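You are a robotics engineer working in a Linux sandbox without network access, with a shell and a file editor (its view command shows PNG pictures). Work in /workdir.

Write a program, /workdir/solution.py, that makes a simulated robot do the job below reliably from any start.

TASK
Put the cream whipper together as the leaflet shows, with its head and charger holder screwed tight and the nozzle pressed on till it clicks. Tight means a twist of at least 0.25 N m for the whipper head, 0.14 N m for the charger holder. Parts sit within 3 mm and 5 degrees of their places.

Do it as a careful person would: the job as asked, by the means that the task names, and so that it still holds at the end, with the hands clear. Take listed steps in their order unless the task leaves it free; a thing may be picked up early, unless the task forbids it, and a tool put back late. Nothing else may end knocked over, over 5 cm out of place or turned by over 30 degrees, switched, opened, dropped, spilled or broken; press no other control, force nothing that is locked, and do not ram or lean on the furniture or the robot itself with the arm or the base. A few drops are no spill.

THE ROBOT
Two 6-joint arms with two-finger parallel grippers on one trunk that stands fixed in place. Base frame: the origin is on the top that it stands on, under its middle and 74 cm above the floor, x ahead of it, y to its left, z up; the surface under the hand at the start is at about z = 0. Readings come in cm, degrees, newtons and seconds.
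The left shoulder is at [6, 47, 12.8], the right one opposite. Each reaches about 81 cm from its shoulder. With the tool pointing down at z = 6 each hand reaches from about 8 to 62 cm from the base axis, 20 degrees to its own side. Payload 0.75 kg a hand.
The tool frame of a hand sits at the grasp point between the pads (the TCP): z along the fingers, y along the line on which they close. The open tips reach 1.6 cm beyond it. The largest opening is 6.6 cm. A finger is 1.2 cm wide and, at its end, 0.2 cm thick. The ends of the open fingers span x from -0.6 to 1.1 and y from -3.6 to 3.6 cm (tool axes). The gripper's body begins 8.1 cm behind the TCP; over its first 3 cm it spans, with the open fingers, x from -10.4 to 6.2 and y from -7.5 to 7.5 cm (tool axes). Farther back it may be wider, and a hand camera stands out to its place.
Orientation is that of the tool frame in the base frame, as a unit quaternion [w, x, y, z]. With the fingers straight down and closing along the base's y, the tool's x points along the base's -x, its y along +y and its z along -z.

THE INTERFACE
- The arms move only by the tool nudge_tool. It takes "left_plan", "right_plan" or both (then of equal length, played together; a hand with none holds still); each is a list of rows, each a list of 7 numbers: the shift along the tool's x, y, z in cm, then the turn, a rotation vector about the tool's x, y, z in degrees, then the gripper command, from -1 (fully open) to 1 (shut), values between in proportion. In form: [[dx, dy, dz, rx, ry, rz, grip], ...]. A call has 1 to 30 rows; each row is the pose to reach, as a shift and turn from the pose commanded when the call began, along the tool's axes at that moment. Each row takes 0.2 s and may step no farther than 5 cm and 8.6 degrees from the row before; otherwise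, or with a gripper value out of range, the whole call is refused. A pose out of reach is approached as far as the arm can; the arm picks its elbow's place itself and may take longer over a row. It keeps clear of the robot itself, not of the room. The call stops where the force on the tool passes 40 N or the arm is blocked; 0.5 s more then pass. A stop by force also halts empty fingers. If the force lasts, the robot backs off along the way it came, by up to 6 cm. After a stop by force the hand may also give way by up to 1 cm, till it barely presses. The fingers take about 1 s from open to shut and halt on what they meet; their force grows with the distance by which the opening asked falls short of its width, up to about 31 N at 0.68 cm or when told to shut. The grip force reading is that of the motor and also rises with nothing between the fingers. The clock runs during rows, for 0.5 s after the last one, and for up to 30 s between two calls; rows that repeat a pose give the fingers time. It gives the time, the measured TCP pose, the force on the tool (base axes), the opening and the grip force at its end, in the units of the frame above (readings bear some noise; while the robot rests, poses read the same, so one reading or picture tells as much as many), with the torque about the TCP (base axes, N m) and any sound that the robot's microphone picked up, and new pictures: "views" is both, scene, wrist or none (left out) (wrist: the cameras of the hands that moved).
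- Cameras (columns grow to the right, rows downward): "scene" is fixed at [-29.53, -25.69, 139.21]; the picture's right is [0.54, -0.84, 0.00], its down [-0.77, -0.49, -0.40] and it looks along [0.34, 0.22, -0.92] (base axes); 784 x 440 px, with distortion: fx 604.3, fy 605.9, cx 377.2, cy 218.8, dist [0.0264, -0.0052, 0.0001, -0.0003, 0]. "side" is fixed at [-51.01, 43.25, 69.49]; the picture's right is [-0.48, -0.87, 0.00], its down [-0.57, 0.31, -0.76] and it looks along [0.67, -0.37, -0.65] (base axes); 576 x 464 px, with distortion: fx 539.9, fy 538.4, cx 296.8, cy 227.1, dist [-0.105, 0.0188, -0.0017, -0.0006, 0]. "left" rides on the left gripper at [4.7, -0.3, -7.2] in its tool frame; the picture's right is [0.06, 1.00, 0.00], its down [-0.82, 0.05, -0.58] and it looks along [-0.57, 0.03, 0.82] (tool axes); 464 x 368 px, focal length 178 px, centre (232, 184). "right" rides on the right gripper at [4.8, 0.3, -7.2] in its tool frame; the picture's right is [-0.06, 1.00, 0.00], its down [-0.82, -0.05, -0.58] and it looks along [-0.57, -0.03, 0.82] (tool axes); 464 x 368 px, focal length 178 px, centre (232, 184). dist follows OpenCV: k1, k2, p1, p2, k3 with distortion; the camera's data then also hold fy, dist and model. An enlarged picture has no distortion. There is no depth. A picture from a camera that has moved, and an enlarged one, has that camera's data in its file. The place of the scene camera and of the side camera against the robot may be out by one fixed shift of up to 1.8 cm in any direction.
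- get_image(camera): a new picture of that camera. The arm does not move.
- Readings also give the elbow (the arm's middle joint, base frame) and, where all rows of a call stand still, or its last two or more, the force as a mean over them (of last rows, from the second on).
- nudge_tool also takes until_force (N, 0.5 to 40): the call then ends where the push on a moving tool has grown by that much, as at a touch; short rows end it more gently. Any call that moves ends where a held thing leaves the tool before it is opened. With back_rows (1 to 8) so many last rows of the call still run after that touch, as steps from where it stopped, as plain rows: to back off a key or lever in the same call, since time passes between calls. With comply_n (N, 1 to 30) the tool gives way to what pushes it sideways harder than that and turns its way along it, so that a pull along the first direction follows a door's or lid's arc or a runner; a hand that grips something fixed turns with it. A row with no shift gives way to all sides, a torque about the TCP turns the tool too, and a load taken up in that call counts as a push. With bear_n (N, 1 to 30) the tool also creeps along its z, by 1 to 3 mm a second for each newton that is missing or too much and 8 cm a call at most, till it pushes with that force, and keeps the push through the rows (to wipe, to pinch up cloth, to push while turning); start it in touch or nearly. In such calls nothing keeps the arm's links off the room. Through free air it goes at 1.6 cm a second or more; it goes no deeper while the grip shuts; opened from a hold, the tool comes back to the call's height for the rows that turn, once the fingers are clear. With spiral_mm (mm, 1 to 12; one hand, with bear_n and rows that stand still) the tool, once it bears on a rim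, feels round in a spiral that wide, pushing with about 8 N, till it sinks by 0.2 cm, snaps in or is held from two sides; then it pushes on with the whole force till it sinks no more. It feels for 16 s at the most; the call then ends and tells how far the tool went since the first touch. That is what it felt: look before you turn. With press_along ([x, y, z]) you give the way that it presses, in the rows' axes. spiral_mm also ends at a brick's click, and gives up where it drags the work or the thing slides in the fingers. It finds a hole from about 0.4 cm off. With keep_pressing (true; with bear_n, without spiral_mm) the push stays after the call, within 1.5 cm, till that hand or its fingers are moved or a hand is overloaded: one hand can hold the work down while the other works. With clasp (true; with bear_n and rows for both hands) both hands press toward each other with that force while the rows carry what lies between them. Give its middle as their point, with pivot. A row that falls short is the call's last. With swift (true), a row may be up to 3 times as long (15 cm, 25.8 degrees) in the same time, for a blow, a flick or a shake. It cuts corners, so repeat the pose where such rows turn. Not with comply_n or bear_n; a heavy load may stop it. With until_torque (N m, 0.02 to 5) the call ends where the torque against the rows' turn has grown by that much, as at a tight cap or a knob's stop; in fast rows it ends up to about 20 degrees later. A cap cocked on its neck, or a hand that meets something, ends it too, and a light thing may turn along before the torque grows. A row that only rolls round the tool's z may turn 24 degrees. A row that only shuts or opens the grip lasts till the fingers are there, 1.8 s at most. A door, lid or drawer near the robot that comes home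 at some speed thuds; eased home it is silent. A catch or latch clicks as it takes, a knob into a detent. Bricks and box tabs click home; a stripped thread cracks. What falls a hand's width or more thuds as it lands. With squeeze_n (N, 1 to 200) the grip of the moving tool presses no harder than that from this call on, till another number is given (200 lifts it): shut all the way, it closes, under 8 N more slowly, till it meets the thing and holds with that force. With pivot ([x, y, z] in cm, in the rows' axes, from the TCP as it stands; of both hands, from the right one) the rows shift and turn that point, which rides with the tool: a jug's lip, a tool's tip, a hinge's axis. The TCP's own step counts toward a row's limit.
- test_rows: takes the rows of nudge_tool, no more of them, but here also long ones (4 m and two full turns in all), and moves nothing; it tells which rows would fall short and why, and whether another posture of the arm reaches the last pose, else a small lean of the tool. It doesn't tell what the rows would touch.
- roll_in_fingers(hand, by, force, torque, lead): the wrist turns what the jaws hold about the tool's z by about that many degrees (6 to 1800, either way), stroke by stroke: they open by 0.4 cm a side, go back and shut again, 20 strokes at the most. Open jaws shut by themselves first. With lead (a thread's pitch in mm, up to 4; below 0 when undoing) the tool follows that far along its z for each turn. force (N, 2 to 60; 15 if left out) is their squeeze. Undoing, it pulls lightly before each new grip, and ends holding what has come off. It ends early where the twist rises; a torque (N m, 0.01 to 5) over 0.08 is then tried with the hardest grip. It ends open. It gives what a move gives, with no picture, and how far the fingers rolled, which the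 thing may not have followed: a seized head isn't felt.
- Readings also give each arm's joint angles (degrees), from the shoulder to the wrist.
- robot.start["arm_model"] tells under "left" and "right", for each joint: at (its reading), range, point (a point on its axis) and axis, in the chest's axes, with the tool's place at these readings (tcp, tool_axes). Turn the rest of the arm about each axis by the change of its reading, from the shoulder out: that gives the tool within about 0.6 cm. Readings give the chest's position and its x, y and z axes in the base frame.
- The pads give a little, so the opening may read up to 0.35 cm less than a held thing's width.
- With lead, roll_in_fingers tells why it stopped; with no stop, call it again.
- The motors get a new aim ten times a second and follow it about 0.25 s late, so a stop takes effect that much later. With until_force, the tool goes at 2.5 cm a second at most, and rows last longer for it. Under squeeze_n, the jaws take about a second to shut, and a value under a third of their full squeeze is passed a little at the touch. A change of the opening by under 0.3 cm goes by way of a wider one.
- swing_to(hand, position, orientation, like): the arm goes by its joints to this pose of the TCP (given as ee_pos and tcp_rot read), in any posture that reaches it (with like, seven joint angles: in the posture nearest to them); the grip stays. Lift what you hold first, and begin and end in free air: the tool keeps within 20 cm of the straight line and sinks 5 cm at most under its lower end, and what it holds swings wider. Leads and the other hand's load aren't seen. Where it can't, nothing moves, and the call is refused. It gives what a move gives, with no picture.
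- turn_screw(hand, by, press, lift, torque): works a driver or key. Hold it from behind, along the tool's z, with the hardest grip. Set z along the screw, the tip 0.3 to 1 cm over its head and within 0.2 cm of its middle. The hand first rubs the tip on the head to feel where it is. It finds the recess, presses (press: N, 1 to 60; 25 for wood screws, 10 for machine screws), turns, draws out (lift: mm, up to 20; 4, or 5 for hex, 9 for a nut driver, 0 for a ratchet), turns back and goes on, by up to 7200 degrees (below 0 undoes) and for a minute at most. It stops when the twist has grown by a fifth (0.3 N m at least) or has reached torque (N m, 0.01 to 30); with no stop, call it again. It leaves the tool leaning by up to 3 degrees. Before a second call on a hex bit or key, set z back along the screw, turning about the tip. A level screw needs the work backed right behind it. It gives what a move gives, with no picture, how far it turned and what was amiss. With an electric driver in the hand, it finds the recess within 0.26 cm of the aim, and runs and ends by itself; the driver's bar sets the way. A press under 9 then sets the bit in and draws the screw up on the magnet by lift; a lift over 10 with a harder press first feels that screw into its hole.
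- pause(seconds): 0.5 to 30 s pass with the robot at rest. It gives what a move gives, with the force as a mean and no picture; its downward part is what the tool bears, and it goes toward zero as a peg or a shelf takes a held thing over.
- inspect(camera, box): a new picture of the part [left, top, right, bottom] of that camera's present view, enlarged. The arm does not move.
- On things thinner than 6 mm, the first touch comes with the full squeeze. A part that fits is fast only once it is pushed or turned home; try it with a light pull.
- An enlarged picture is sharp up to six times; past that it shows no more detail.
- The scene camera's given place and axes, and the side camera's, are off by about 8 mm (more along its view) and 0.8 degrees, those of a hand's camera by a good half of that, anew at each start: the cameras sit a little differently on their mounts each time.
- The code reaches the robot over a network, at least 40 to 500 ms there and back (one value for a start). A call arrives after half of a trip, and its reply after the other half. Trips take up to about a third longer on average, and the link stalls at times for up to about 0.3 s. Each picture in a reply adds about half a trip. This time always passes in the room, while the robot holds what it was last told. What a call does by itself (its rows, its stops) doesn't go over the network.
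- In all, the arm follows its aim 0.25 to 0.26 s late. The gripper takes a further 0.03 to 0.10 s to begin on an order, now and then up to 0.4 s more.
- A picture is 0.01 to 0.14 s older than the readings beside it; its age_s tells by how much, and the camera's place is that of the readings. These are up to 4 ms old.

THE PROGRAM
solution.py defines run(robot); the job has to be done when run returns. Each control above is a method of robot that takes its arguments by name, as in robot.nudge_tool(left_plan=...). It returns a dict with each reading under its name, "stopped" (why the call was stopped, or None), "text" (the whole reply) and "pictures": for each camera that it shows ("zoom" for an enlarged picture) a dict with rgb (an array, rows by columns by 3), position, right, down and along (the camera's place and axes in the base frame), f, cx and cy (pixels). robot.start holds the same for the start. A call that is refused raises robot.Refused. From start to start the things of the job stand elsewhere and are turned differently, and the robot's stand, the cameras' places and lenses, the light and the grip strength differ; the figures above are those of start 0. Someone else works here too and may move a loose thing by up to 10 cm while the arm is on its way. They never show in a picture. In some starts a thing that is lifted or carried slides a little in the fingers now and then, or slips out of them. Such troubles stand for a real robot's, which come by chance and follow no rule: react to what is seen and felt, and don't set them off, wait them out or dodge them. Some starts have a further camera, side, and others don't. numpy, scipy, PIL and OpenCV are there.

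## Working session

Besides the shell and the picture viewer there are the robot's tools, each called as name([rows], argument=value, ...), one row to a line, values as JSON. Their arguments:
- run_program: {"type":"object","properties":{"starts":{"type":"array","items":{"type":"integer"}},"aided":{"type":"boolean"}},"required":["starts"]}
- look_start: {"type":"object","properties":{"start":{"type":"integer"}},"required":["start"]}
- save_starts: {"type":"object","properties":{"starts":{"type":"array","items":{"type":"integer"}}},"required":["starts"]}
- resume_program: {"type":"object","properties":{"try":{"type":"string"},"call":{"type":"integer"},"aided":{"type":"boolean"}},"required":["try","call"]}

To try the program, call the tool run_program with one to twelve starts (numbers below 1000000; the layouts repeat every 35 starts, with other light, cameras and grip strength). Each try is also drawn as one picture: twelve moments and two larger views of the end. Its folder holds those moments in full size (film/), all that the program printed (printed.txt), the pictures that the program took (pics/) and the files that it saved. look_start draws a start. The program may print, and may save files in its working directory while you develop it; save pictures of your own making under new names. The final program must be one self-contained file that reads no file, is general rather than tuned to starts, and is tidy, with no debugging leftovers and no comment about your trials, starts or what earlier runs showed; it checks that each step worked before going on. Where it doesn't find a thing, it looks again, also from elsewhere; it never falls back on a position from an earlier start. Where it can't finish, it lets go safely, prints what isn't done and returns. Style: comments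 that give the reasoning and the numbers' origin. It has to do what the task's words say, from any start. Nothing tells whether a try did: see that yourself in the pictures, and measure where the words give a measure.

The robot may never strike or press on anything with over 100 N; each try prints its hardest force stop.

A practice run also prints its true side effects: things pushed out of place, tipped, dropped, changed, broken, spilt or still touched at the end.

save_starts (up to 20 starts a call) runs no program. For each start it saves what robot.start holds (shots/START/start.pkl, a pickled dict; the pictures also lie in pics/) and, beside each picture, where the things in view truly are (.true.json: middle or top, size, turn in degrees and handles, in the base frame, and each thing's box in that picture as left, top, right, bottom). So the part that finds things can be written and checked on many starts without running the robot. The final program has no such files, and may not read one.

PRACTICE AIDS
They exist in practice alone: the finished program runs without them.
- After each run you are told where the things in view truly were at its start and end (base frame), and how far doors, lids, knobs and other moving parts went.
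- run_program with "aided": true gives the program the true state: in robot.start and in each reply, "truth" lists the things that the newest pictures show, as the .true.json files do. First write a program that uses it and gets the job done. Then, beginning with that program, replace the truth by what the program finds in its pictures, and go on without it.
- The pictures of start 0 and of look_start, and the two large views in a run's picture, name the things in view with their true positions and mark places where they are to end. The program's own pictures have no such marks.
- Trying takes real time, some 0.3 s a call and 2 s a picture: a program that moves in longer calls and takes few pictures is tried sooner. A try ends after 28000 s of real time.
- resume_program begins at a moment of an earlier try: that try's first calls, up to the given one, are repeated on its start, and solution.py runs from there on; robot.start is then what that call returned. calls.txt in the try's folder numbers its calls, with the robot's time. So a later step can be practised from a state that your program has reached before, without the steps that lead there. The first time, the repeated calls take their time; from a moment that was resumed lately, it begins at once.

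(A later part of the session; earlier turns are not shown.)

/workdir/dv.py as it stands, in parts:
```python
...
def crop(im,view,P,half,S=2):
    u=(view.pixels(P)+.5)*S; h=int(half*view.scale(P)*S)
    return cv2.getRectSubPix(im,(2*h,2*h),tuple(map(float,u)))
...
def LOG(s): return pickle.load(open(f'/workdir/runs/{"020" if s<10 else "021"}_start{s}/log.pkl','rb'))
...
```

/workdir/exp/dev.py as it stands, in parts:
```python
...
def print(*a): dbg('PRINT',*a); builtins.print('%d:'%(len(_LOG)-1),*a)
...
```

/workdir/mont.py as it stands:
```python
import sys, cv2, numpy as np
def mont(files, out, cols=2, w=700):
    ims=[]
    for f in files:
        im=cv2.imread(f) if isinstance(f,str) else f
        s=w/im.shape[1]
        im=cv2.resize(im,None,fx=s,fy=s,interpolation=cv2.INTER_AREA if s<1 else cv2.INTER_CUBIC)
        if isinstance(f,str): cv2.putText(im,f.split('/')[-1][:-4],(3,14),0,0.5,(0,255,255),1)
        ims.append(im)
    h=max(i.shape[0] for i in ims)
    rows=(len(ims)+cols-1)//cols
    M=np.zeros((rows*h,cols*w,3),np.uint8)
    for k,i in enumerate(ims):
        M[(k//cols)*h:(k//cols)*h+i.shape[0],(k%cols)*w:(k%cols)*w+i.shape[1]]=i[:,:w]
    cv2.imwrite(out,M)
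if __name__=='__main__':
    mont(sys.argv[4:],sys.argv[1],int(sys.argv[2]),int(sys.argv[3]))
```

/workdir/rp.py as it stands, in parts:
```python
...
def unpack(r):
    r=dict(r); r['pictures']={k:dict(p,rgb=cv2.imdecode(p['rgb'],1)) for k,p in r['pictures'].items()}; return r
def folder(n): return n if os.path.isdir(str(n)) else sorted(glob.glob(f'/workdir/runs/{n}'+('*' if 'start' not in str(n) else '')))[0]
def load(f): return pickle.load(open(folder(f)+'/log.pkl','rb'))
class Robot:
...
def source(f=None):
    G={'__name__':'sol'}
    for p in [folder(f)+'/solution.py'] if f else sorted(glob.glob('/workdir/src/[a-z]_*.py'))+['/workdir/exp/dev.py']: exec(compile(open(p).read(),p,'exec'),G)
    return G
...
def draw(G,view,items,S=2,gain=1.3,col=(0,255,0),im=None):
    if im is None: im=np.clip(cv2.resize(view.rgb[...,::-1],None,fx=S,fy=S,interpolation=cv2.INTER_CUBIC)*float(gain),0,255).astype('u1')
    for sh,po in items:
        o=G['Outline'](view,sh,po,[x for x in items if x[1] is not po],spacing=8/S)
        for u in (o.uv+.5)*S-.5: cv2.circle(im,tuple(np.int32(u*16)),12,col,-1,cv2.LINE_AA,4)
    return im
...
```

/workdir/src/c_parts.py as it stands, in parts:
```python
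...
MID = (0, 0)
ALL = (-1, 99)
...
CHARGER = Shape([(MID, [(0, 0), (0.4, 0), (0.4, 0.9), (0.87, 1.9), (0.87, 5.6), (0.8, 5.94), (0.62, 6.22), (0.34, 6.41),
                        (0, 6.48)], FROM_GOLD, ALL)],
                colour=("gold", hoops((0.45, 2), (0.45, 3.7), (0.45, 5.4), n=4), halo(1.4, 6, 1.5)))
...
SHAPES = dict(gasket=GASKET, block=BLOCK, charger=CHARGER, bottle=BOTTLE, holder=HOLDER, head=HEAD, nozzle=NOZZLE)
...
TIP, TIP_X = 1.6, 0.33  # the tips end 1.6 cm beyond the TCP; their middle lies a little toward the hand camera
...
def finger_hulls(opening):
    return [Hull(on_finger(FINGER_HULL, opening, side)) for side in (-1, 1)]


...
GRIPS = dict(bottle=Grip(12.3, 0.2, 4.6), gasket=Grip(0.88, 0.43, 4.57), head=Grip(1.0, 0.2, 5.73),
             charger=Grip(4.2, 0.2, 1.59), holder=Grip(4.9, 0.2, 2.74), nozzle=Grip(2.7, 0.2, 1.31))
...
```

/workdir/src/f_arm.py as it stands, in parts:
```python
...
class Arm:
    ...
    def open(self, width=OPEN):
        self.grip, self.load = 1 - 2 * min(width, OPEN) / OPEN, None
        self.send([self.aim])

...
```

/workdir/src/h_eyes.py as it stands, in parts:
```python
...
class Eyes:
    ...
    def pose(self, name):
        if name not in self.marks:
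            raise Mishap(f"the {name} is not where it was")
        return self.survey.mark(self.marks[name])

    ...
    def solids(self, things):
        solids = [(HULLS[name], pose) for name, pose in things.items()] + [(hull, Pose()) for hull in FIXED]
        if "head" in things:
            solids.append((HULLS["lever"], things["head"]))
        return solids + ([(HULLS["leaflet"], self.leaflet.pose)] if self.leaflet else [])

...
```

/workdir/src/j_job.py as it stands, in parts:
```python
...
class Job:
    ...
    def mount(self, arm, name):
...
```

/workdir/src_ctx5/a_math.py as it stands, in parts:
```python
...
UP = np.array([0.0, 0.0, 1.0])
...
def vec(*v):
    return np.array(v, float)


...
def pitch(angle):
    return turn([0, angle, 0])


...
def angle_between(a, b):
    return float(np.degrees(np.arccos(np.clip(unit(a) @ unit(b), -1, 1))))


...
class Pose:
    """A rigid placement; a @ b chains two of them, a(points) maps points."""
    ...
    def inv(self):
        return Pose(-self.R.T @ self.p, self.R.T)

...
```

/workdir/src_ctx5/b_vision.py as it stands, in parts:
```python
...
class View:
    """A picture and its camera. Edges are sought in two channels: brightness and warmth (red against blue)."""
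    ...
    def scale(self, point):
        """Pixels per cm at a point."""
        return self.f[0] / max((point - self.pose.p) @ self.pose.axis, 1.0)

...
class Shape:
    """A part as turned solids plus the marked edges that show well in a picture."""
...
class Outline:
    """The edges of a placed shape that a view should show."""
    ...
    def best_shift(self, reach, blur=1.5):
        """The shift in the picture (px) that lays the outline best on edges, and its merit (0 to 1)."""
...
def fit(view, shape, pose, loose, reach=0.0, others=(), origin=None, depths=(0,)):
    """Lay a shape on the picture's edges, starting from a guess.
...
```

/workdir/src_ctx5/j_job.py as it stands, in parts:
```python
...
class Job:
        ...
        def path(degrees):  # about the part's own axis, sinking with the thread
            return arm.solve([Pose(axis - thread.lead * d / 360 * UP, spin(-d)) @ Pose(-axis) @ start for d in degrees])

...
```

```bash
cd /workdir; for s in 2 6; do echo == $s; sed -n '/pick gasket/,/steady/p' runs/024_start$s/dev.txt | cut -c1-170 | grep -v "view"; done
```

```text
== 2
 18   63 >> pick gasket right lean 15 cost 0.3
 23   92   sight gasket 0.92 [0.51 0.04] fit-mark [ 0.14 -0.04 -0.25] tilt 0.1 true z [0.0, 1.1]
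 28   98   sight gasket 0.90 [0.51 0.07] fit-mark [ 0.01  0.01 -0.08] tilt 0.5 true z [0.0, 1.1]
 39  109   hand gasket 0.68 pinch [0.43 0.04 1.19] axis [ 0.26  0.   -0.97] w 4.54 err [ 0.6   0.02 -0.07] tilt 0.7/1
 39  109 >> mount right gasket
 41  114   hand gasket 0.68 pinch [0.44 0.04 1.22] axis [ 0.26  0.01 -0.96] w 4.54 err [ 0.65 -0.02 -0.14] tilt 0.9/1
 43  115   hand gasket 0.67 pinch [0.44 0.05 1.23] axis [ 0.26  0.01 -0.96] w 4.54 err [ 0.56 -0.03 -0.09] tilt 0.6/0
 43  115   sight bottle 0.84 [0.56 0.04] fit-mark [-0.06 -0.06 -0.11] tilt 0.3 true z [0.0, 13.4]
 52  124 PRINT the gasket stopped 0.5 cm above its seat
 52  124 >> regroup
 54  126 >> mount right gasket
 56  128   hand gasket 0.67 pinch [0.44 0.06 1.22] axis [ 0.27  0.01 -0.96] w 4.54 err [ 0.6   0.03 -0.11] tilt 0.6/0
 58  129   hand gasket 0.67 pinch [0.43 0.06 1.22] axis [ 0.27  0.01 -0.96] w 4.54 err [ 0.53 -0.01 -0.15] tilt 0.5/0
 58  129   sight bottle 0.84 [0.55 0.02] fit-mark [-0.06 -0.06 -0.1 ] tilt 0.4 true z [0.0, 13.4]
 65  137   sight gasket 0.67 [ 0.56 -0.07] fit-mark [ 0.03  0.02 -0.14] tilt 0.1 true z [12.8, 13.9]
 65  137   short 0.25
 65  137 >> pick head right lean 30 cost 1.7
 69  143   sight head 0.55 [ 0.37 -0.05]y-1 fit-mark [0.02 0.03 0.05] tilt 0.5 true z [0.0, 4.4]
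 72  146   sight head 0.53 [ 0.37 -0.05]y-1 fit-mark [ 0.01  0.01 -0.  ] tilt 0.5 true z [0.0, 4.4]
 84  158   hand head 0.46 pinch [0.36 0.07 1.3 ] axis [-0.5  -0.01 -0.87] w 5.66 err [0.4  0.03 0.  ] tilt 1.6/2
 84  158 >> mount right head
 85  166   TRUE head in right moved [ 0.15  0.09 -0.14] tilt 1
 87  168   hand head 0.52 pinch [0.36 0.07 1.29] axis [-0.49 -0.01 -0.87] w 5.66 err [ 0.55 -0.03  0.04] tilt 1.9/1
 89  170   hand head 0.53 pinch [0.33 0.07 1.32] axis [-0.49 -0.   -0.87] w 5.64 err [0.56 0.03 0.1 ] tilt 0.5/0
 89  170   sight gasket 0.83 [ 0.55 -0.08] fit-mark [ 0.01  0.01 -0.06] tilt 0.4 true z [12.8, 13.9]
 98  181   sight head 0.56 [ 0.68 -0.11]y-1 fit-mark [-0.08  0.08  0.02] tilt 0.5 true z [12.8, 17.2]
 98  181   short 0.07
 98  181 >> screw head
 98  181 >> steady
== 6
 44  109 >> pick gasket right lean 0 cost 0.1
 48  114   sight gasket 0.92 [ 0.2  -0.23] fit-mark [-0.    0.01 -0.07] tilt 0.1 true z [0.0, 1.1]
 53  120   sight gasket 0.88 [ 0.2  -0.24] fit-mark [ 0.01  0.02 -0.07] tilt 0.3 true z [0.0, 1.1]
 60  128 PRINT the gasket has slid in the fingers
 60  128   hand gasket 0.60 pinch [ 0.01 -0.01  1.43] axis [ 0.1 -0.  -1. ] w 4.64 err [ 0.3  -0.15 -0.41] tilt 5.1/0
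 60  128 >> mount right gasket
 62  134   hand gasket 0.65 pinch [ 0.01 -0.02  1.42] axis [ 0.09 -0.   -1.  ] w 4.64 err [ 0.41 -0.1  -0.41] tilt 0.6/5
 64  135   hand gasket 0.67 pinch [ 0.01 -0.02  1.42] axis [ 0.09 -0.   -1.  ] w 4.64 err [ 0.36 -0.18 -0.37] tilt 0.4/5
 64  135   sight bottle 0.87 [ 0.33 -0.3 ] fit-mark [ 0.04 -0.03 -0.1 ] tilt 0.3 true z [0.0, 13.4]
 67  140   TRUE gasket at [ 29.7 -25.9  13.7] moved [ 29.59 -26.21  12.26] tilt 9
 69  141   sight gasket 0.68 [ 0.37 -0.16] TILT9 fit-mark [-0.03 -0.03 -0.16] tilt 0.5 true z [12.6, 14.7]
 69  141   short 0.08
 69  141 >> pick head right lean 0 cost 0.1
 73  150   sight head 0.66 [ 0.29 -0.3 ]y0 fit-mark [-0.04  0.09 -0.29] tilt 0.1 true z [0.0, 4.4]
 76  153   sight head 0.76 [ 0.29 -0.3 ]y0 fit-mark [-0.01  0.03 -0.12] tilt 0.2 true z [0.0, 4.4]
 86  164   hand head 0.64 pinch [ 0.3  -0.03  1.47] axis [ 0. -0. -1.] w 5.71 err [ 0.18 -0.21 -0.02] tilt 0.2/0
 86  164 >> mount right head
 87  171   TRUE head in right moved [0.36 0.09 0.02] tilt 1
 89  174   hand head 0.66 pinch [ 0.28 -0.03  1.46] axis [ 0.01 -0.   -1.  ] w 5.71 err [ 0.38 -0.23 -0.05] tilt 1.3/1
 91  176   hand head 0.64 pinch [ 0.27 -0.03  1.47] axis [ 0.01 -0.   -1.  ] w 5.71 err [ 0.32 -0.18 -0.01] tilt 0.6/0
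 91  176   sight gasket 0.82 [ 0.34 -0.17] TILT9 fit-mark [-0.   -0.01  0.17] tilt 0.3 true z [12.6, 14.7]
 95  181   TRUE gasket at [ 29.7 -25.9  13.4] moved [ 0.   0.  -0.3] tilt 0
 98  184   sight head 0.80 [ 0.29 -0.21]y0 fit-mark [ 0.04  0.03 -0.15] tilt 0.5 true z [12.8, 17.2]
 98  184   short -0.01
 98  184 >> screw head
 98  184 >> steady
```

```bash
cd /workdir; cat t28.py; python3 -c "
import rp,numpy as np
L=rp.load('024_start12')
for i in range(41,48):
    n,k,r=L[i]; print(i,n,{a:(np.round(b[-1],2).tolist() if isinstance(b,list) else b) for a,b in k.items()}, r.get('left_ee_pos'),r.get('left_joint angles'),r.get('left_force'))
L=rp.load('024_start6')
print(L[99][1].keys(),L[99][2]['left_joint angles'])
L=rp.load('024_start5')
for i in range(72,84):
    n,k,r=L[i]; print(i,n,r.get('left_ee_pos'),r.get('left_gripper_width'),r.get('left_finger_force'),[(t['centre'],t['yaw'],t['tilt']) for t in r.get('truth',[]) if 'head' in t['name']])
"; python3 rp.py 024_start5 69 72 78 83 87 95
```

```text
from rp import *
import copy
np.set_printoptions(precision=2, suppress=True, linewidth=170)
ims=[]
def hook(G,J,L,c):
    if c not in (59,84,213,284,393,251): return
    E=J.eyes; a=J.arms['right']; n=a.load
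    if not n: return
    v=E.view('right',pic(L,c)); h0=a.hold; sh=G['SHAPES'][n]
    try: E.in_hand(a,v)
    except Exception as e: print(e)
    h1=a.hold; a.hold=h0; v.covers=v.covers[:-1]
    im=draw(G,v,[(sh,a.tool@h0)],S=5,gain=1.6,col=(0,0,255)); im=draw(G,v,[(sh,a.tool@h1)],S=5,im=im); u=(v.pixels((a.tool@h0)(sh.middle))+.5)*5
    ims.append(cv2.getRectSubPix(im,(620,620),tuple(map(float,u)))); P=G['GRIPS'][n].height*G['UP']; print(n,h0(P),h1(P))
replay('023',394,hook=hook)
mont(ims,'v/m.png',3,620)
41 nudge_tool {'left_plan': [-25.16, 6.74, 4.83, -4.4, -0.21, -7.51, 1.0]} [16.89, 3.53, 30.12] [74.6, 0.4, 0.0, 79.7, 3.1, 72.9, -3.6] [-1.9, 7.7, -9.5]
42 nudge_tool {'left_plan': [-10.05, 2.6, 13.7, -2.95, -0.65, -5.41, 1.0]} [22.42, -11.04, 22.45] [74.1, 34.3, 0.0, 44.2, 0.4, 74.5, 2.1] [-4.7, 16.9, -7.9]
43 get_image {'camera': 'left'} None None None
44 nudge_tool {'left_plan': [4.26, -0.44, 7.63, 0.16, -0.7, -0.6, 1.0]} [22.11, -11.17, 13.56] [74.5, 32.8, 0.0, 64.1, 0.1, 55.2, 3.4] [1.9, -6.3, 0.2]
45 nudge_tool {'left_plan': [-0.78, -0.28, -1.76, 0.26, -1.36, 0.5, 1.0]} [21.82, -11.08, 13.63] [74.7, 32.5, 0.0, 64.4, 0.2, 55.5, 3.4] [1.9, -8.9, -6.8]
46 nudge_tool {'left_plan': [0.45, 0.05, -5.59, -0.04, 0.71, -0.3, 1.0]} [21.05, -8.25, 19.05] [74.7, 24.7, 0.0, 66.9, 0.2, 60.5, 3.4] [3.9, -15.9, -1.3]
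47 nudge_tool {'right_plan': [0.0, 0.0, 0.0, 0.0, 0.0, 0.0, -1.0]} [21.03, -8.21, 19.05] [74.7, 24.7, 0.0, 67.0, 0.2, 60.6, 3.4] [5.5, -15.8, -2.2]
dict_keys(['right_plan']) [-0.1, -20.3, 0.0, 91.2, 0.6, 109.3, 0.1]
72 get_image None None None [([-1.6, 14.3, 2.2], 136.0, 0)]
73 nudge_tool [-1.13, 15.79, 7.12] 6.62 0.1 [([-1.6, 14.3, 2.2], 136.0, 0)]
74 nudge_tool [-1.43, 14.45, 2.36] 6.62 0.0 [([-1.6, 14.3, 2.2], 136.0, 0)]
75 nudge_tool [-1.49, 14.47, 2.33] 5.7 21.1 [([-1.6, 14.3, 2.2], 136.0, 0)]
76 nudge_tool [-1.49, 14.44, 4.22] 5.84 0.0 [([-1.6, 14.3, 2.2], 136.0, 0)]
77 nudge_tool [-1.79, 14.58, 17.14] 5.68 20.9 [([-1.8, 14.4, 15.1], 137.0, 0)]
78 get_image None None None [([-1.8, 14.4, 15.1], 137.0, 0)]
79 nudge_tool [-1.58, 16.32, 23.08] 5.68 21.0 [([-1.6, 16.1, 21.0], 137.0, 0)]
80 nudge_tool [-1.58, 16.33, 23.13] 5.68 20.6 [([-1.6, 16.1, 21.0], 137.0, 0)]
81 nudge_tool [15.75, -5.76, 19.25] 5.68 21.1 [([15.9, -6.0, 16.9], 167.0, 10)]
82 nudge_tool [15.97, -5.92, 19.18] 5.68 20.5 [([16.1, -6.1, 16.8], 168.0, 11)]
83 get_image None None None [([16.1, -6.1, 16.8], 168.0, 11)]
```

View /workdir/v/m.png

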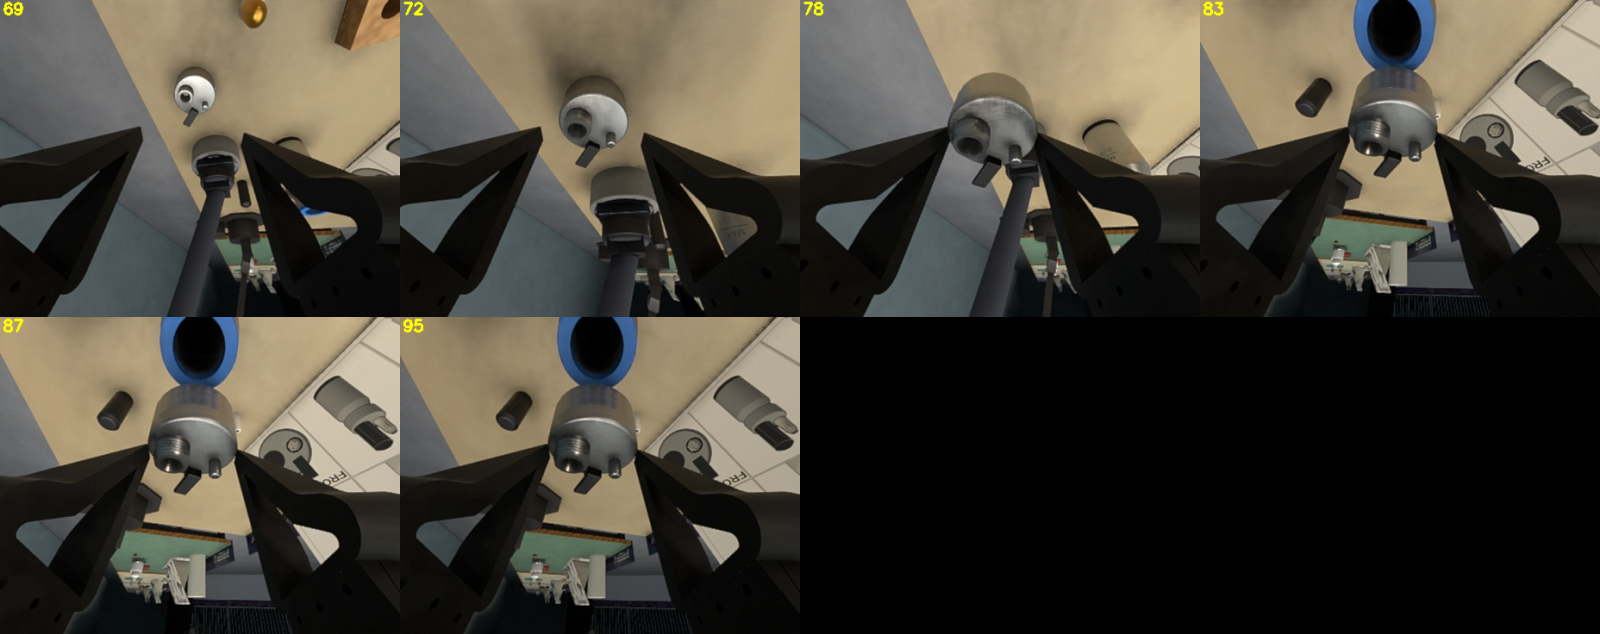

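```bash
cd /workdir; cat > hands.py <<'EOF'
"""collect all in-hand looks of aided runs: (run, call, name, side, picture, mount, width, hold before, tool, true centre - survey offset, true tilt)"""
from rp import *
import pickle,sys
out=pickle.load(open('hands.pkl','rb')) if os.path.exists('hands.pkl') else {}
for f in sys.argv[1:]:
    G=source(f); L=load(f); G['_ST']['replay']=1
    E=G['Eyes']; ih=E.in_hand; P=G['Pose']; pk=lambda p:(p.p.copy(),p.R.copy())
    def spy(self,arm,view,*a,**k):
        i=len(G['_LOG'])-1; T=G['_T']; n=arm.load
        off=np.median([ (self.pose(m).p-G['_tp'](T[m]).p) for m in self.marks if m in T and m not in ('block',) and T[m]['tilt']<2] or [np.zeros(3)],0)
        out[os.path.basename(folder(f)),i]=dict(name=n,side=arm.side,pic=L[i][2]['pictures'][arm.side],mount=pk(self.survey.mount(arm.side)),width=arm.width,hold=pk(arm.hold),tool=pk(arm.tool),true=T.get(n),off=off*(1,1,0))
        return ih(self,arm,view,*a,**k)
    E.in_hand=spy
    try: G['_run'](G['_Spy'](Robot(L,int(os.environ.get('UPTO',10**9)),None)))
    except BaseException as e: print(f,'end',repr(e)[:80])
pickle.dump(out,open('hands.pkl','wb')); print(len(out))
EOF
(python3 hands.py 024_start6 024_start12 024_start2 024_start5; UPTO=255 python3 hands.py 023) | grep -v "^[0-9]*:" | tail; cat > t29.py <<'EOF'
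from dv import *
H=pickle.load(open('hands.pkl','rb'))
def close(h):
    v=View(dict(h['pic'],rgb=cv2.imdecode(h['pic']['rgb'],1)),Pose(*h['mount'])); v.covers=[(hull,Pose()) for hull in finger_hulls(h['width'])]; return v
if __name__=='__main__':
    ims=[]
    for k in [('024_start6',60),('024_start2',39),('024_start5',49)]:
        h=H[k]; v=close(h); hold=Pose(*h['hold']); sh=SHAPES[h['name']]
        pinch=hold.inv()(vec(TIP_X,0,TIP))
        f=fit(v,sh,hold,[0.12,0.05,0.03,0.3,0.3,2],0.2*v.scale(hold.p),origin=pinch)
        im=draw(v,[(sh,f.pose)],S=6,gain=1.6); ims.append(crop(im,v,hold(sh.middle),3.2,6)); print(k,f.merit,hold(.88*UP),f.pose(.88*UP))
    mont(ims,'v/m.png',3,620)
EOF
python3 t29.py
```

```text
024_start6 end IndexError('list index out of range')
024_start12 end KeyError('bottle')
024_start2 end IndexError('list index out of range')
024_start5 end Mishap('the left arm stopped (stopped in row 3 (left hand): the held thing left 
26
023 end Stop()
43
('024_start6', 60) 0.47168229921119803 [0.11 0.   1.09] [ 0.08 -0.01  1.15]
('024_start2', 39) 0.6784217672410136 [ 0.33 -0.    1.09] [0.43 0.04 1.19]
('024_start5', 49) 0.5181791532338343 [ 0.31 -0.    1.21] [ 0.22 -0.04  1.26]
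```

View /workdir/v/m.png

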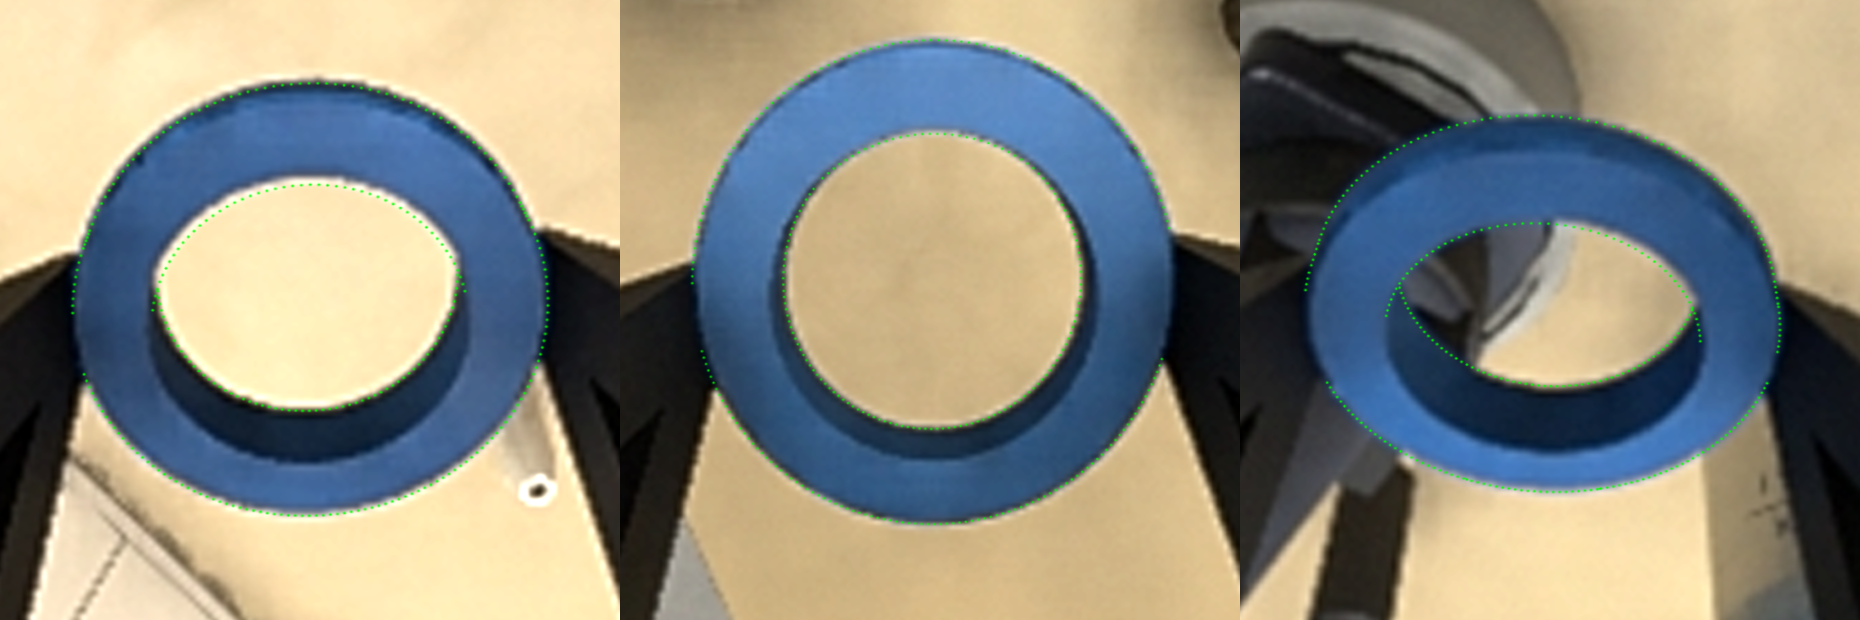

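```bash
cd /workdir; cat > t30.py <<'EOF'
from t29 import *
def firm(v,sh,hold):
    return fit(v,sh,hold,[0.12,0.05,0.03,0.3,0.3,2],0.2*v.scale(hold(sh.middle)),origin=hold.inv()(vec(TIP_X,0,TIP)))
def search(v,name,hold):
    sh=SHAPES[name]; pad=vec(TIP_X,0,TIP); c=[]
    room=sh.height-hold.inv()(pad)[2]
    for slide in np.arange(-0.4,room+0.3,0.4):
        for sw in range(-30,31,10):
            p=Pose(pad,pitch(sw))@Pose(-pad)@hold@Pose((0,0,-slide))
            o=Outline(v,sh,p,spacing=5)
            if len(o)>8: c.append((o.best_shift(0.3*v.scale(p(sh.middle)))[1],p))
    c.sort(key=lambda x:-x[0])
    F=[fit(v,sh,p,[0.25,0.05,0.3,0.5,5,4],0.3*v.scale(p(sh.middle)),origin=p.inv()(pad)) for m,p in c[:4]]
    return max(F,key=lambda f:f.merit)
def rep(h,f):
    P=Pose(*h['tool'])@f.pose; t=h['true']; n=h['name']
    return '%.2f %s t%4.1f'%(f.merit,P(SHAPES[n].middle+(vec(0,.65,0) if n=='head' else 0))-t['centre']-h['off'],angle_between(P.axis,UP))
if __name__=='__main__':
  for k,h in H.items():
    if len(sys.argv)>1 and not any(a in k[0] or a==h['name'] for a in sys.argv[1:]): continue
    v=close(h); hold=Pose(*h['hold']); n=h['name']; sh=SHAPES[n]
    a=firm(v,sh,hold); t=time.process_time(); b=search(v,n,hold); t=time.process_time()-t
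    P=GRIPS[n].height*UP
    print(k[0][:3],k[0][9:],k[1],n[:4],'true t%d'%h['true']['tilt'],'| firm',rep(h,a),'| loose',rep(h,b),'slide %.2f sw %.0f'%((a.pose(P)-b.pose(P))@a.pose.axis,angle_between(a.pose.axis,b.pose.axis)),'%.1fs'%t)
EOF
python3 t30.py
```

```text
024 6 35 bott true t0 | firm 0.71 [ 0.02  0.01 -0.04] t 0.2 | loose 0.71 [ 0.01  0.01 -0.03] t 0.2 slide -0.01 sw 0 0.3s
024 6 37 bott true t0 | firm 0.69 [0.01 0.08 0.  ] t 0.2 | loose 0.69 [0.01 0.08 0.  ] t 0.2 slide 0.00 sw 0 0.2s
024 6 60 gask true t0 | firm 0.47 [ 0.05  0.03 -0.14] t 0.4 | loose 0.60 [ 0.12  0.13 -0.45] t 5.7 slide 0.31 sw 6 0.2s
024 6 62 gask true t5 | firm 0.65 [ 0.21  0.18 -0.41] t 0.6 | loose 0.65 [ 0.21  0.17 -0.39] t 0.3 slide -0.03 sw 1 0.2s
024 6 64 gask true t5 | firm 0.67 [ 0.17  0.09 -0.37] t 0.4 | loose 0.68 [ 0.16  0.08 -0.35] t 1.0 slide -0.02 sw 1 0.2s
024 6 86 head true t0 | firm 0.64 [-0.04 -0.02 -0.02] t 0.2 | loose 0.66 [-0.04 -0.02 -0.  ] t 0.6 slide -0.02 sw 1 0.6s
024 6 89 head true t1 | firm 0.66 [ 0.16 -0.04 -0.05] t 1.3 | loose 0.67 [ 0.16 -0.03 -0.05] t 1.6 slide -0.01 sw 0 0.6s
024 6 91 head true t0 | firm 0.64 [ 0.1   0.01 -0.01] t 0.6 | loose 0.64 [ 0.1   0.01 -0.01] t 0.8 slide -0.00 sw 0 0.6s
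024 12 40 bott true t0 | firm 0.53 [ 0.03  0.   -0.03] t 0.7 | loose 0.55 [ 0.03 -0.04 -0.07] t 0.8 slide 0.04 sw 0 0.3s
024 12 43 bott true t1 | firm 0.57 [-0.03 -0.12  0.08] t 1.2 | loose 0.57 [-0.02 -0.13  0.06] t 1.2 slide 0.02 sw 0 0.2s
024 2 39 gask true t1 | firm 0.68 [ 0.12  0.08 -0.07] t 0.7 | loose 0.72 [ 0.12  0.08 -0.17] t 1.2 slide 0.10 sw 2 0.1s
024 2 41 gask true t1 | firm 0.68 [ 0.16  0.04 -0.14] t 0.9 | loose 0.73 [ 0.15  0.02 -0.2 ] t 6.8 slide 0.06 sw 6 0.1s
024 2 43 gask true t0 | firm 0.67 [ 0.08  0.04 -0.09] t 0.6 | loose 0.72 [ 0.07  0.02 -0.14] t 6.3 slide 0.05 sw 6 0.1s
024 2 56 gask true t0 | firm 0.67 [ 0.12  0.1  -0.11] t 0.6 | loose 0.73 [ 0.1   0.08 -0.15] t 6.4 slide 0.04 sw 6 0.1s
024 2 58 gask true t0 | firm 0.67 [ 0.04  0.05 -0.15] t 0.5 | loose 0.72 [ 0.03  0.03 -0.19] t 6.8 slide 0.04 sw 6 0.1s
024 2 84 head true t2 | firm 0.46 [-0.09  0.11  0.  ] t 1.6 | loose 0.47 [-0.09  0.09  0.03] t 1.3 slide -0.02 sw 0 0.5s
024 2 87 head true t1 | firm 0.52 [0.05 0.04 0.04] t 1.9 | loose 0.52 [0.05 0.03 0.05] t 2.1 slide -0.01 sw 0 0.6s
024 2 89 head true t0 | firm 0.53 [0.07 0.1  0.1 ] t 0.5 | loose 0.53 [0.07 0.1  0.1 ] t 0.6 slide 0.00 sw 0 0.6s
024 5 49 gask true t1 | firm 0.52 [-0.01  0.01 -0.08] t 1.0 | loose 0.56 [ 0.   -0.02 -0.12] t 1.8 slide 0.04 sw 1 0.2s
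024 5 52 gask true t1 | firm 0.58 [-0.1  -0.12 -0.09] t 0.8 | loose 0.65 [-0.07 -0.29 -0.31] t 3.7 slide 0.22 sw 3 0.2s
024 5 54 gask true t0 | firm 0.59 [ 0.   -0.14 -0.2 ] t 0.2 | loose 0.64 [ 0.04 -0.27 -0.36] t 2.5 slide 0.17 sw 3 0.1s
024 5 78 head true t0 | firm 0.08 [-0.04  0.08  1.96] t 0.5 | loose 0.54 [-0.09  0.02  0.03] t 0.5 slide 1.93 sw 0 0.6s
024 5 83 head true t11 | firm 0.09 [-0.02 -0.22  2.33] t 0.9 | loose 0.42 [-0.06 -0.1  -0.04] t 9.4 slide 2.27 sw 9 0.6s
024 5 87 head true t10 | firm 0.11 [-0.08 -0.17  2.35] t 1.0 | loose 0.42 [-0.12 -0.1  -0.02] t 8.6 slide 2.26 sw 9 0.5s
024 5 91 head true t10 | firm 0.10 [-0.01 -0.13  2.37] t 1.0 | loose 0.43 [-0.06 -0.05 -0.  ] t 8.8 slide 2.26 sw 9 0.6s
024 5 95 head true t10 | firm 0.10 [-0.05 -0.1   2.34] t 1.0 | loose 0.42 [-0.09 -0.02 -0.05] t 9.1 slide 2.28 sw 10 0.5s
023 6 35 bott true t0 | firm 0.70 [-0.01 -0.04  0.  ] t 0.4 | loose 0.71 [-0.01 -0.04  0.01] t 0.4 slide -0.01 sw 0 0.2s
023 6 37 bott true t0 | firm 0.68 [ 0.03 -0.05 -0.06] t 0.1 | loose 0.68 [ 0.03 -0.05 -0.06] t 0.1 slide 0.00 sw 0 0.2s
023 6 59 gask true t0 | firm 0.53 [ 0.   -0.   -0.06] t 0.4 | loose 0.64 [ 0.05  0.08 -0.32] t 5.4 slide 0.26 sw 6 0.1s
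023 6 61 gask true t3 | firm 0.66 [ 0.09  0.02 -0.3 ] t 0.5 | loose 0.66 [ 0.1   0.03 -0.32] t 1.1 slide 0.02 sw 1 0.1s
023 6 63 gask true t4 | firm 0.68 [ 0.11  0.07 -0.32] t 0.0 | loose 0.68 [ 0.11  0.08 -0.34] t 0.5 slide 0.02 sw 0 0.1s
023 6 84 head true t0 | firm 0.64 [-0.03 -0.1  -0.04] t 0.2 | loose 0.65 [-0.03 -0.1  -0.03] t 0.2 slide -0.01 sw 0 0.6s
023 6 87 head true t0 | firm 0.66 [ 0.09 -0.07  0.02] t 0.9 | loose 0.66 [ 0.09 -0.07  0.02] t 0.9 slide 0.00 sw 0 0.5s
023 6 89 head true t1 | firm 0.64 [ 0.09 -0.09  0.03] t 0.1 | loose 0.64 [ 0.09 -0.09  0.03] t 0.1 slide -0.00 sw 0 0.7s
023 6 213 char true t0 | firm 0.46 [-0.21  0.27 -0.08] t 0.5 | loose 0.47 [-0.2   0.53 -1.44] t 8.6 slide 1.37 sw 8 0.2s
023 6 216 char true t0 | firm 0.40 [ 0.05  0.31 -0.17] t 0.6 | loose 0.48 [ 0.27  0.57 -1.86] t 9.3 slide 1.71 sw 9 0.2s
023 6 219 char true t0 | firm 0.39 [ 0.23  0.19 -0.16] t 0.5 | loose 0.39 [ 0.41  0.37 -1.5 ] t 6.5 slide 1.35 sw 6 0.2s
023 6 227 char true t6 | firm 0.37 [ 0.44  0.4  -0.33] t 0.2 | loose 0.49 [ 0.28  0.23 -1.17] t 2.2 slide 0.84 sw 2 0.2s
023 6 229 char true t3 | firm 0.41 [ 0.29  0.19 -0.2 ] t 0.8 | loose 0.50 [ 0.38  0.28 -1.31] t 5.9 slide 1.12 sw 7 0.2s
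023 6 242 char true t9 | firm 0.44 [ 0.18  0.08 -0.41] t 0.5 | loose 0.54 [ 0.3   0.21 -1.27] t 4.1 slide 0.87 sw 5 0.2s
023 6 244 char true t7 | firm 0.43 [ 0.24  0.16 -0.55] t 0.2 | loose 0.53 [ 0.32  0.25 -1.21] t 5.3 slide 0.67 sw 5 0.2s
023 6 251 char true t13 | firm 0.51 [ 0.22  0.13 -0.65] t 0.3 | loose 0.58 [ 0.31  0.24 -1.08] t 0.5 slide 0.43 sw 0 0.2s
023 6 253 char true t14 | firm 0.57 [ 0.2   0.19 -0.99] t 0.4 | loose 0.58 [ 0.22  0.21 -1.06] t 0.4 slide 0.07 sw 0 0.1s
```

```bash
cd /workdir; cat > t31.py <<'EOF'
from t30 import *
ims=[]
for k in eval(sys.argv[1]):
    h=H[k]; v=close(h); hold=Pose(*h['hold']); n=h['name']; sh=SHAPES[n]
    a=firm(v,sh,hold); b=search(v,n,hold)
    S=8; c=hold(sh.middle+1*UP); r=float(sys.argv[2])
    ims.append(crop(draw(v,[],S=S,gain=1.8),v,c,r,S))
    ims.append(crop(draw(v,[(sh,b.pose)],S=S,col=(0,0,255),im=draw(v,[(sh,a.pose)],S=S,gain=1.8)),v,c,r,S))
mont(ims,'v/m.png',4,460)
EOF
python3 t31.py "[('023_start6',213),('023_start6',216),('023_start6',227),('023_start6',251)]" 2.6
```

```text
(no output)
```

View /workdir/v/m.png

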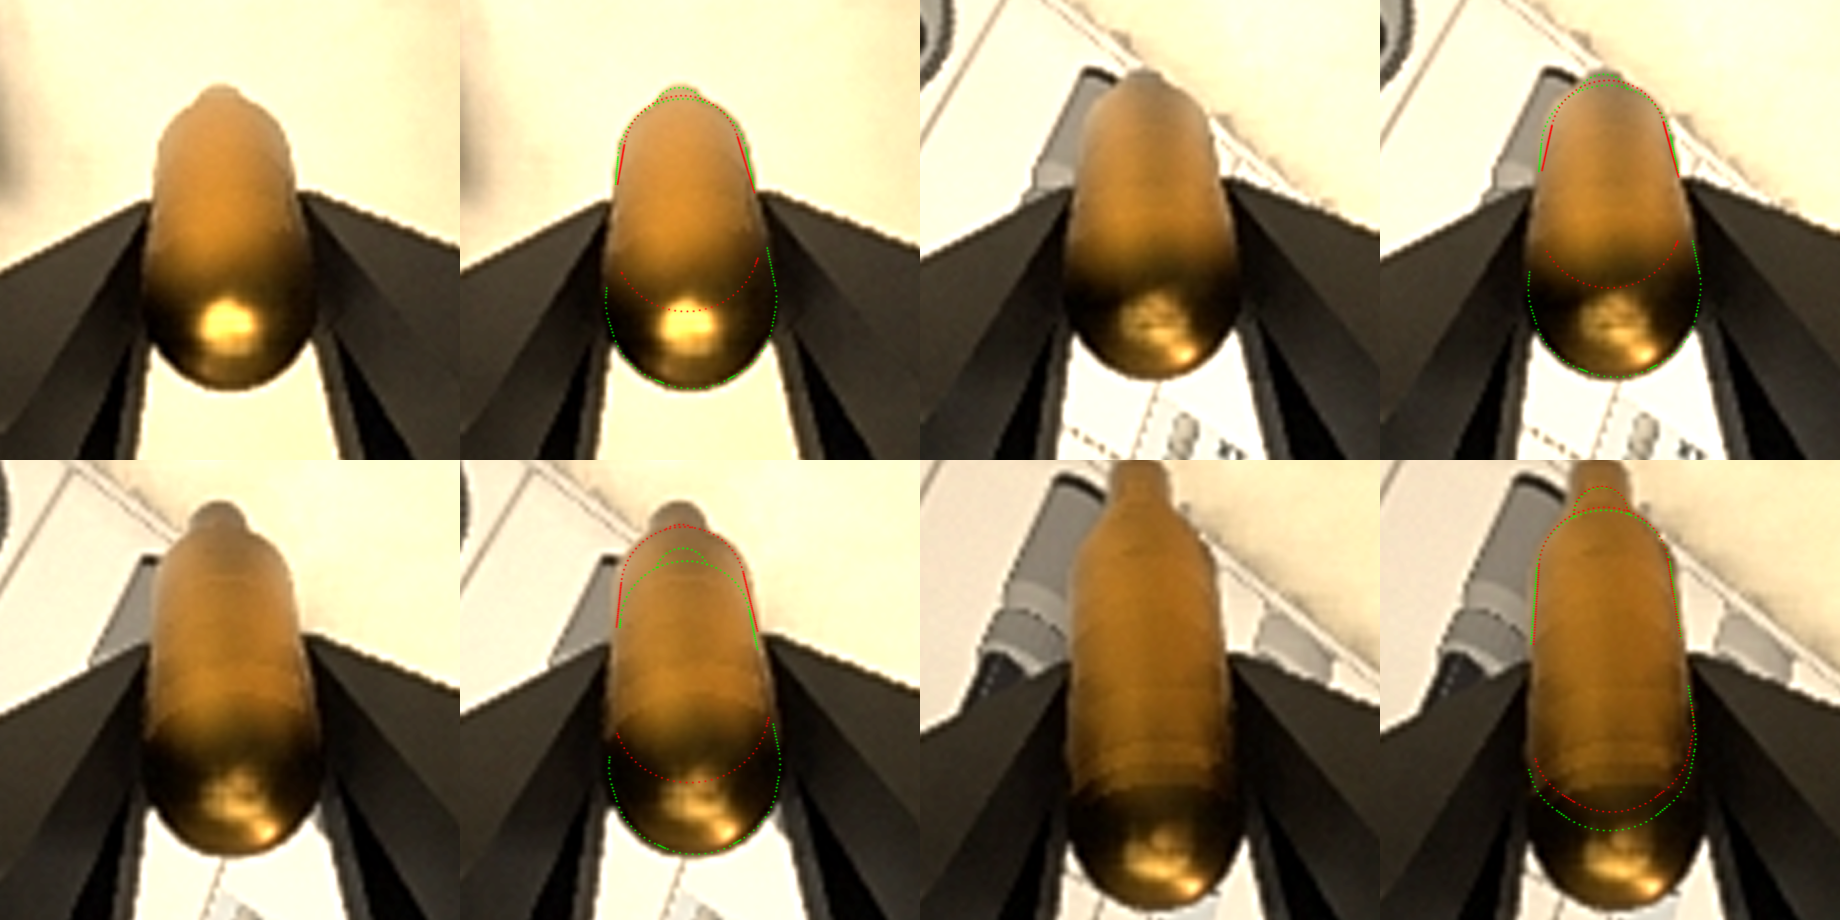

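```bash
cd /workdir; cat > t32.py <<'EOF'
from t30 import *
import t30
prof=CHARGER.solids[0][1]
for cue in [(0,0),(1,0),(0.8,-0.3)]:
    SHAPES['charger']=Shape([(MID,prof,cue,ALL)]); print(cue)
    h0=Pose(*H['023_start6',213]['hold'])
    for k,h in H.items():
        if h['name']!='charger': continue
        v=close(h); hold=h0; n='charger'; sh=SHAPES[n]
        a=firm(v,sh,hold); b=search(v,n,hold); P=GRIPS[n].height*UP
        print(k[1],'true t%d'%h['true']['tilt'],'| firm',rep(h,a),'| loose',rep(h,b),'slide %.2f sw %.0f'%((a.pose(P)-b.pose(P))@a.pose.axis,angle_between(a.pose.axis,b.pose.axis)),b.pose(P))
EOF
python3 t32.py
```

```text
(0, 0)
213 true t0 | firm 0.74 [-0.21  0.22 -0.03] t 0.1 | loose 0.67 [-0.22  0.43 -1.9 ] t14.2 slide 1.90 sw 14 [ 0.33 -0.02  3.37]
216 true t0 | firm 0.61 [ 0.01  0.27 -0.1 ] t 0.0 | loose 0.59 [ 0.17  0.48 -1.58] t 9.1 slide 1.50 sw 9 [0.18 0.02 2.98]
219 true t0 | firm 0.62 [ 0.16  0.12 -0.03] t 0.4 | loose 0.59 [ 0.31  0.32 -1.51] t 7.8 slide 1.49 sw 8 [0.17 0.02 2.98]
227 true t6 | firm 0.52 [ 0.1   0.07 -0.25] t 0.7 | loose 0.64 [ 0.19  0.17 -1.04] t 4.6 slide 0.79 sw 5 [ 0.38 -0.01  2.32]
229 true t3 | firm 0.51 [ 0.14  0.06 -0.23] t 2.6 | loose 0.65 [ 0.23  0.17 -0.97] t 8.3 slide 0.75 sw 6 [ 0.39 -0.01  2.28]
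242 true t9 | firm 0.55 [ 0.08  0.   -0.4 ] t 5.0 | loose 0.66 [ 0.21  0.15 -1.1 ] t 6.9 slide 0.71 sw 2 [ 0.52 -0.01  2.26]
244 true t7 | firm 0.55 [ 0.1   0.03 -0.4 ] t 6.4 | loose 0.65 [ 0.25  0.2  -1.13] t 8.0 slide 0.75 sw 2 [ 0.51 -0.01  2.3 ]
251 true t13 | firm 0.45 [ 0.07  0.02 -0.42] t 6.5 | loose 0.78 [ 0.25  0.19 -0.09] t14.7 slide -0.23 sw 21 [ 0.16 -0.03  1.32]
253 true t14 | firm 0.47 [ 0.    0.01 -0.46] t 5.4 | loose 0.83 [ 0.19  0.2  -0.15] t15.7 slide -0.22 sw 21 [ 0.15 -0.03  1.34]
(1, 0)
213 true t0 | firm 0.68 [-0.21  0.22 -0.03] t 0.0 | loose 0.71 [-0.22  0.66 -2.69] t17.1 slide 2.71 sw 17 [ 0.16 -0.02  4.18]
216 true t0 | firm 0.50 [ 0.01  0.26 -0.09] t 0.1 | loose 0.49 [-0.04  0.2   0.05] t 0.4 slide -0.13 sw 0 [ 0.37 -0.03  1.34]
219 true t0 | firm 0.53 [ 0.16  0.11 -0.02] t 0.4 | loose 0.52 [0.11 0.05 0.12] t 0.3 slide -0.13 sw 1 [ 0.37 -0.04  1.35]
227 true t6 | firm 0.25 [ 0.09  0.05 -0.23] t 1.2 | loose 0.42 [ 0.11  0.03 -0.25] t12.8 slide 0.04 sw 12 [ 0.25 -0.04  1.55]
229 true t3 | firm 0.25 [ 0.12  0.04 -0.21] t 2.4 | loose 0.43 [ 0.07 -0.07 -0.09] t 8.5 slide -0.11 sw 11 [ 0.35 -0.05  1.4 ]
242 true t9 | firm 0.27 [ 0.04 -0.02 -0.39] t 5.3 | loose 0.57 [ 0.17  0.09 -0.11] t 9.6 slide -0.22 sw 15 [ 0.22 -0.02  1.3 ]
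244 true t7 | firm 0.28 [ 0.07  0.01 -0.37] t 6.6 | loose 0.59 [ 0.19  0.12 -0.1 ] t 8.3 slide -0.22 sw 15 [ 0.22 -0.02  1.3 ]
251 true t13 | firm 0.22 [ 0.16  0.13 -0.36] t 6.6 | loose 0.60 [ 0.26  0.21 -0.09] t14.8 slide -0.18 sw 21 [ 0.14 -0.02  1.32]
253 true t14 | firm 0.25 [ 0.01  0.06 -0.41] t 5.5 | loose 0.66 [ 0.14  0.15 -0.05] t14.9 slide -0.29 sw 20 [ 0.22 -0.03  1.23]
(0.8, -0.3)
213 true t0 | firm 0.68 [-0.21  0.23 -0.03] t 0.1 | loose 0.72 [-0.22  0.63 -2.62] t16.6 slide 2.63 sw 17 [ 0.17 -0.02  4.11]
216 true t0 | firm 0.51 [ 0.02  0.27 -0.1 ] t 0.1 | loose 0.51 [ 0.    0.25 -0.06] t 0.3 slide -0.04 sw 0 [ 0.3  -0.03  1.45]
219 true t0 | firm 0.53 [ 0.16  0.11 -0.03] t 0.4 | loose 0.53 [0.14 0.07 0.04] t 0.2 slide -0.07 sw 0 [ 0.33 -0.04  1.42]
227 true t6 | firm 0.29 [ 0.11  0.09 -0.23] t 1.2 | loose 0.58 [ 0.16  0.11 -0.08] t 6.6 slide -0.15 sw 6 [ 0.27 -0.03  1.36]
229 true t3 | firm 0.29 [ 0.14  0.07 -0.21] t 2.4 | loose 0.50 [ 0.35  0.29 -1.72] t11.4 slide 1.53 sw 9 [ 0.31 -0.    3.04]
242 true t9 | firm 0.33 [ 0.06  0.01 -0.38] t 5.1 | loose 0.62 [ 0.2   0.13 -0.18] t10.0 slide -0.15 sw 15 [ 0.18 -0.02  1.38]
244 true t7 | firm 0.33 [ 0.08  0.03 -0.37] t 6.5 | loose 0.65 [ 0.21  0.14 -0.15] t 8.6 slide -0.17 sw 15 [ 0.19 -0.02  1.36]
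251 true t13 | firm 0.27 [ 0.13  0.1  -0.37] t 6.6 | loose 0.67 [ 0.26  0.21 -0.1 ] t14.7 slide -0.18 sw 21 [ 0.14 -0.02  1.33]
253 true t14 | firm 0.29 [ 0.03  0.08 -0.4 ] t 5.5 | loose 0.71 [ 0.19  0.2  -0.14] t15.6 slide -0.18 sw 21 [ 0.15 -0.03  1.33]
```

```bash
cd /workdir; grep -l "standing(" t*.py; cat t24.py; cat t25.py | head -40; python3 -c "
from dv import *
L=LOG(3); print([(e[0],list(e[1]['pictures'])) for e in L])"
```

```text
t21.py
from dv import *
FB=np.array([(0.33,0.15,1.2,0.65),(0.1,0.45,0,1.0),(-0.1,0.9,-1.6,1.5),(0,1.5,-3.6,2.2),(-0.2,2.2,-6.3,2.8)])
HB=np.array([*[(x,y,-9.9,2.1) for x in(-1.9,1.5) for y in(-5.9,-2,2,5.9)],(4.9,0,-8.4,1.9),(3.8,0,-11,1.8),(-5.2,0,-11.3,2.6),(-9,-1.1,-12,3.3),(-9,1.1,-12,3.3),(0,0,-13.5,3.3),(0,0,-17.5,3.8)])
def balls(side,a,w):
    e,wr,t=links(side,a); B=np.r_[np.c_[on_finger(FB[:,:3],w,1),FB[:,3]],np.c_[on_finger(FB[:,:3],w,-1),FB[:,3]],HB]
    B=np.c_[t(B[:,:3]),B[:,3]]
    L=[(*(wr+(e-wr)*f),r) for f,r in((0,4.5),(.17,4.5),(.35,3.8),(.53,3.8),(.7,4.5),(.87,5.5),(1,5.5))]
    kn=SHOULDER[side]+spin(a[0])@pitch(a[1])@vec(0,0,30)
    L+=[(*(SHOULDER[side]+(kn-SHOULDER[side])*f),r) for f,r in((.2,3.5),(.4,3),(.6,3),(.8,3.5),(1,5.5))]
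    return np.r_[B,L]
ims=[]
for s,k in [(6,'scene'),(6,'side'),(1,'side'),(9,'side'),(19,'scene'),(12,'side')]:
    v,T=CAM(s,k); S=2; im=draw(v,[],S,2.2); r=LOG(s)[0 if k=='side' else 1][1]
    for side in SHOULDER:
        m=-1 if side=='left' else 1; a=np.delete(r[side+'_joint angles'],2)*(m,1,1,m,1,m) if k=='side' else vec(0,-19,91,0,109,0)
        if s==6: a=a+([0.79,0.31,-0.07,-2.54,-1.04,-0.44] if m==1 else [0.85,0.08,-0.68,-1.8,2.31,1.45])
        for b in balls(side,a,6.6):
            u=(v.pixels(b[:3])+.5)*S-.5; cv2.circle(im,tuple(np.int32(u*16)),int(b[3]*v.scale(b[:3])*S*16),(0,255,0),1,cv2.LINE_AA,4)
    for h,pts in zip(FIXED[2:3],[np.r_[box((-18, -12), (-3, 3), (54,)), box((-17, -4), (-7, 7), (63, 72))]]):
        u=cv2.convexHull(np.int32(v.pixels(pts)*S)); cv2.polylines(im,[u],True,(0,255,255))
    ims.append(im)
mont(ims,'v/m.png',2,1000)
from dv import *
for s in range(20):
    L=LOG(s); T={}
    for e in L:
        for t in e[1].get('truth',[]): T[t['name']]=t
    for f in glob.glob(f'shots/{s}/pics/*.true.json'):
        j=json.load(open(f))
        for t in (j if isinstance(j,list) else j.get('things',[])): T.setdefault(t['name'],t)
    print(s,' '.join('%s(%.0f,%.0f%s)'%(n.split()[-1][:4],*t['centre'][:2],',y%.0f'%t['yaw'] if n in('whipper head','leaflet') else '') for n,t in sorted(T.items(),key=lambda x:x[0].split()[-1])))
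print(T['leaflet']); print(L[0][1].keys()); print(L[0][1]['text'][:1500])
[('start', ['scene', 'right', 'left', 'side']), ('scene', ['scene']), ('tile', ['zoom']), ('tile', ['zoom']), ('tile', ['zoom']), ('tile', ['zoom']), ('left', ['left']), ('right', ['right'])]
```

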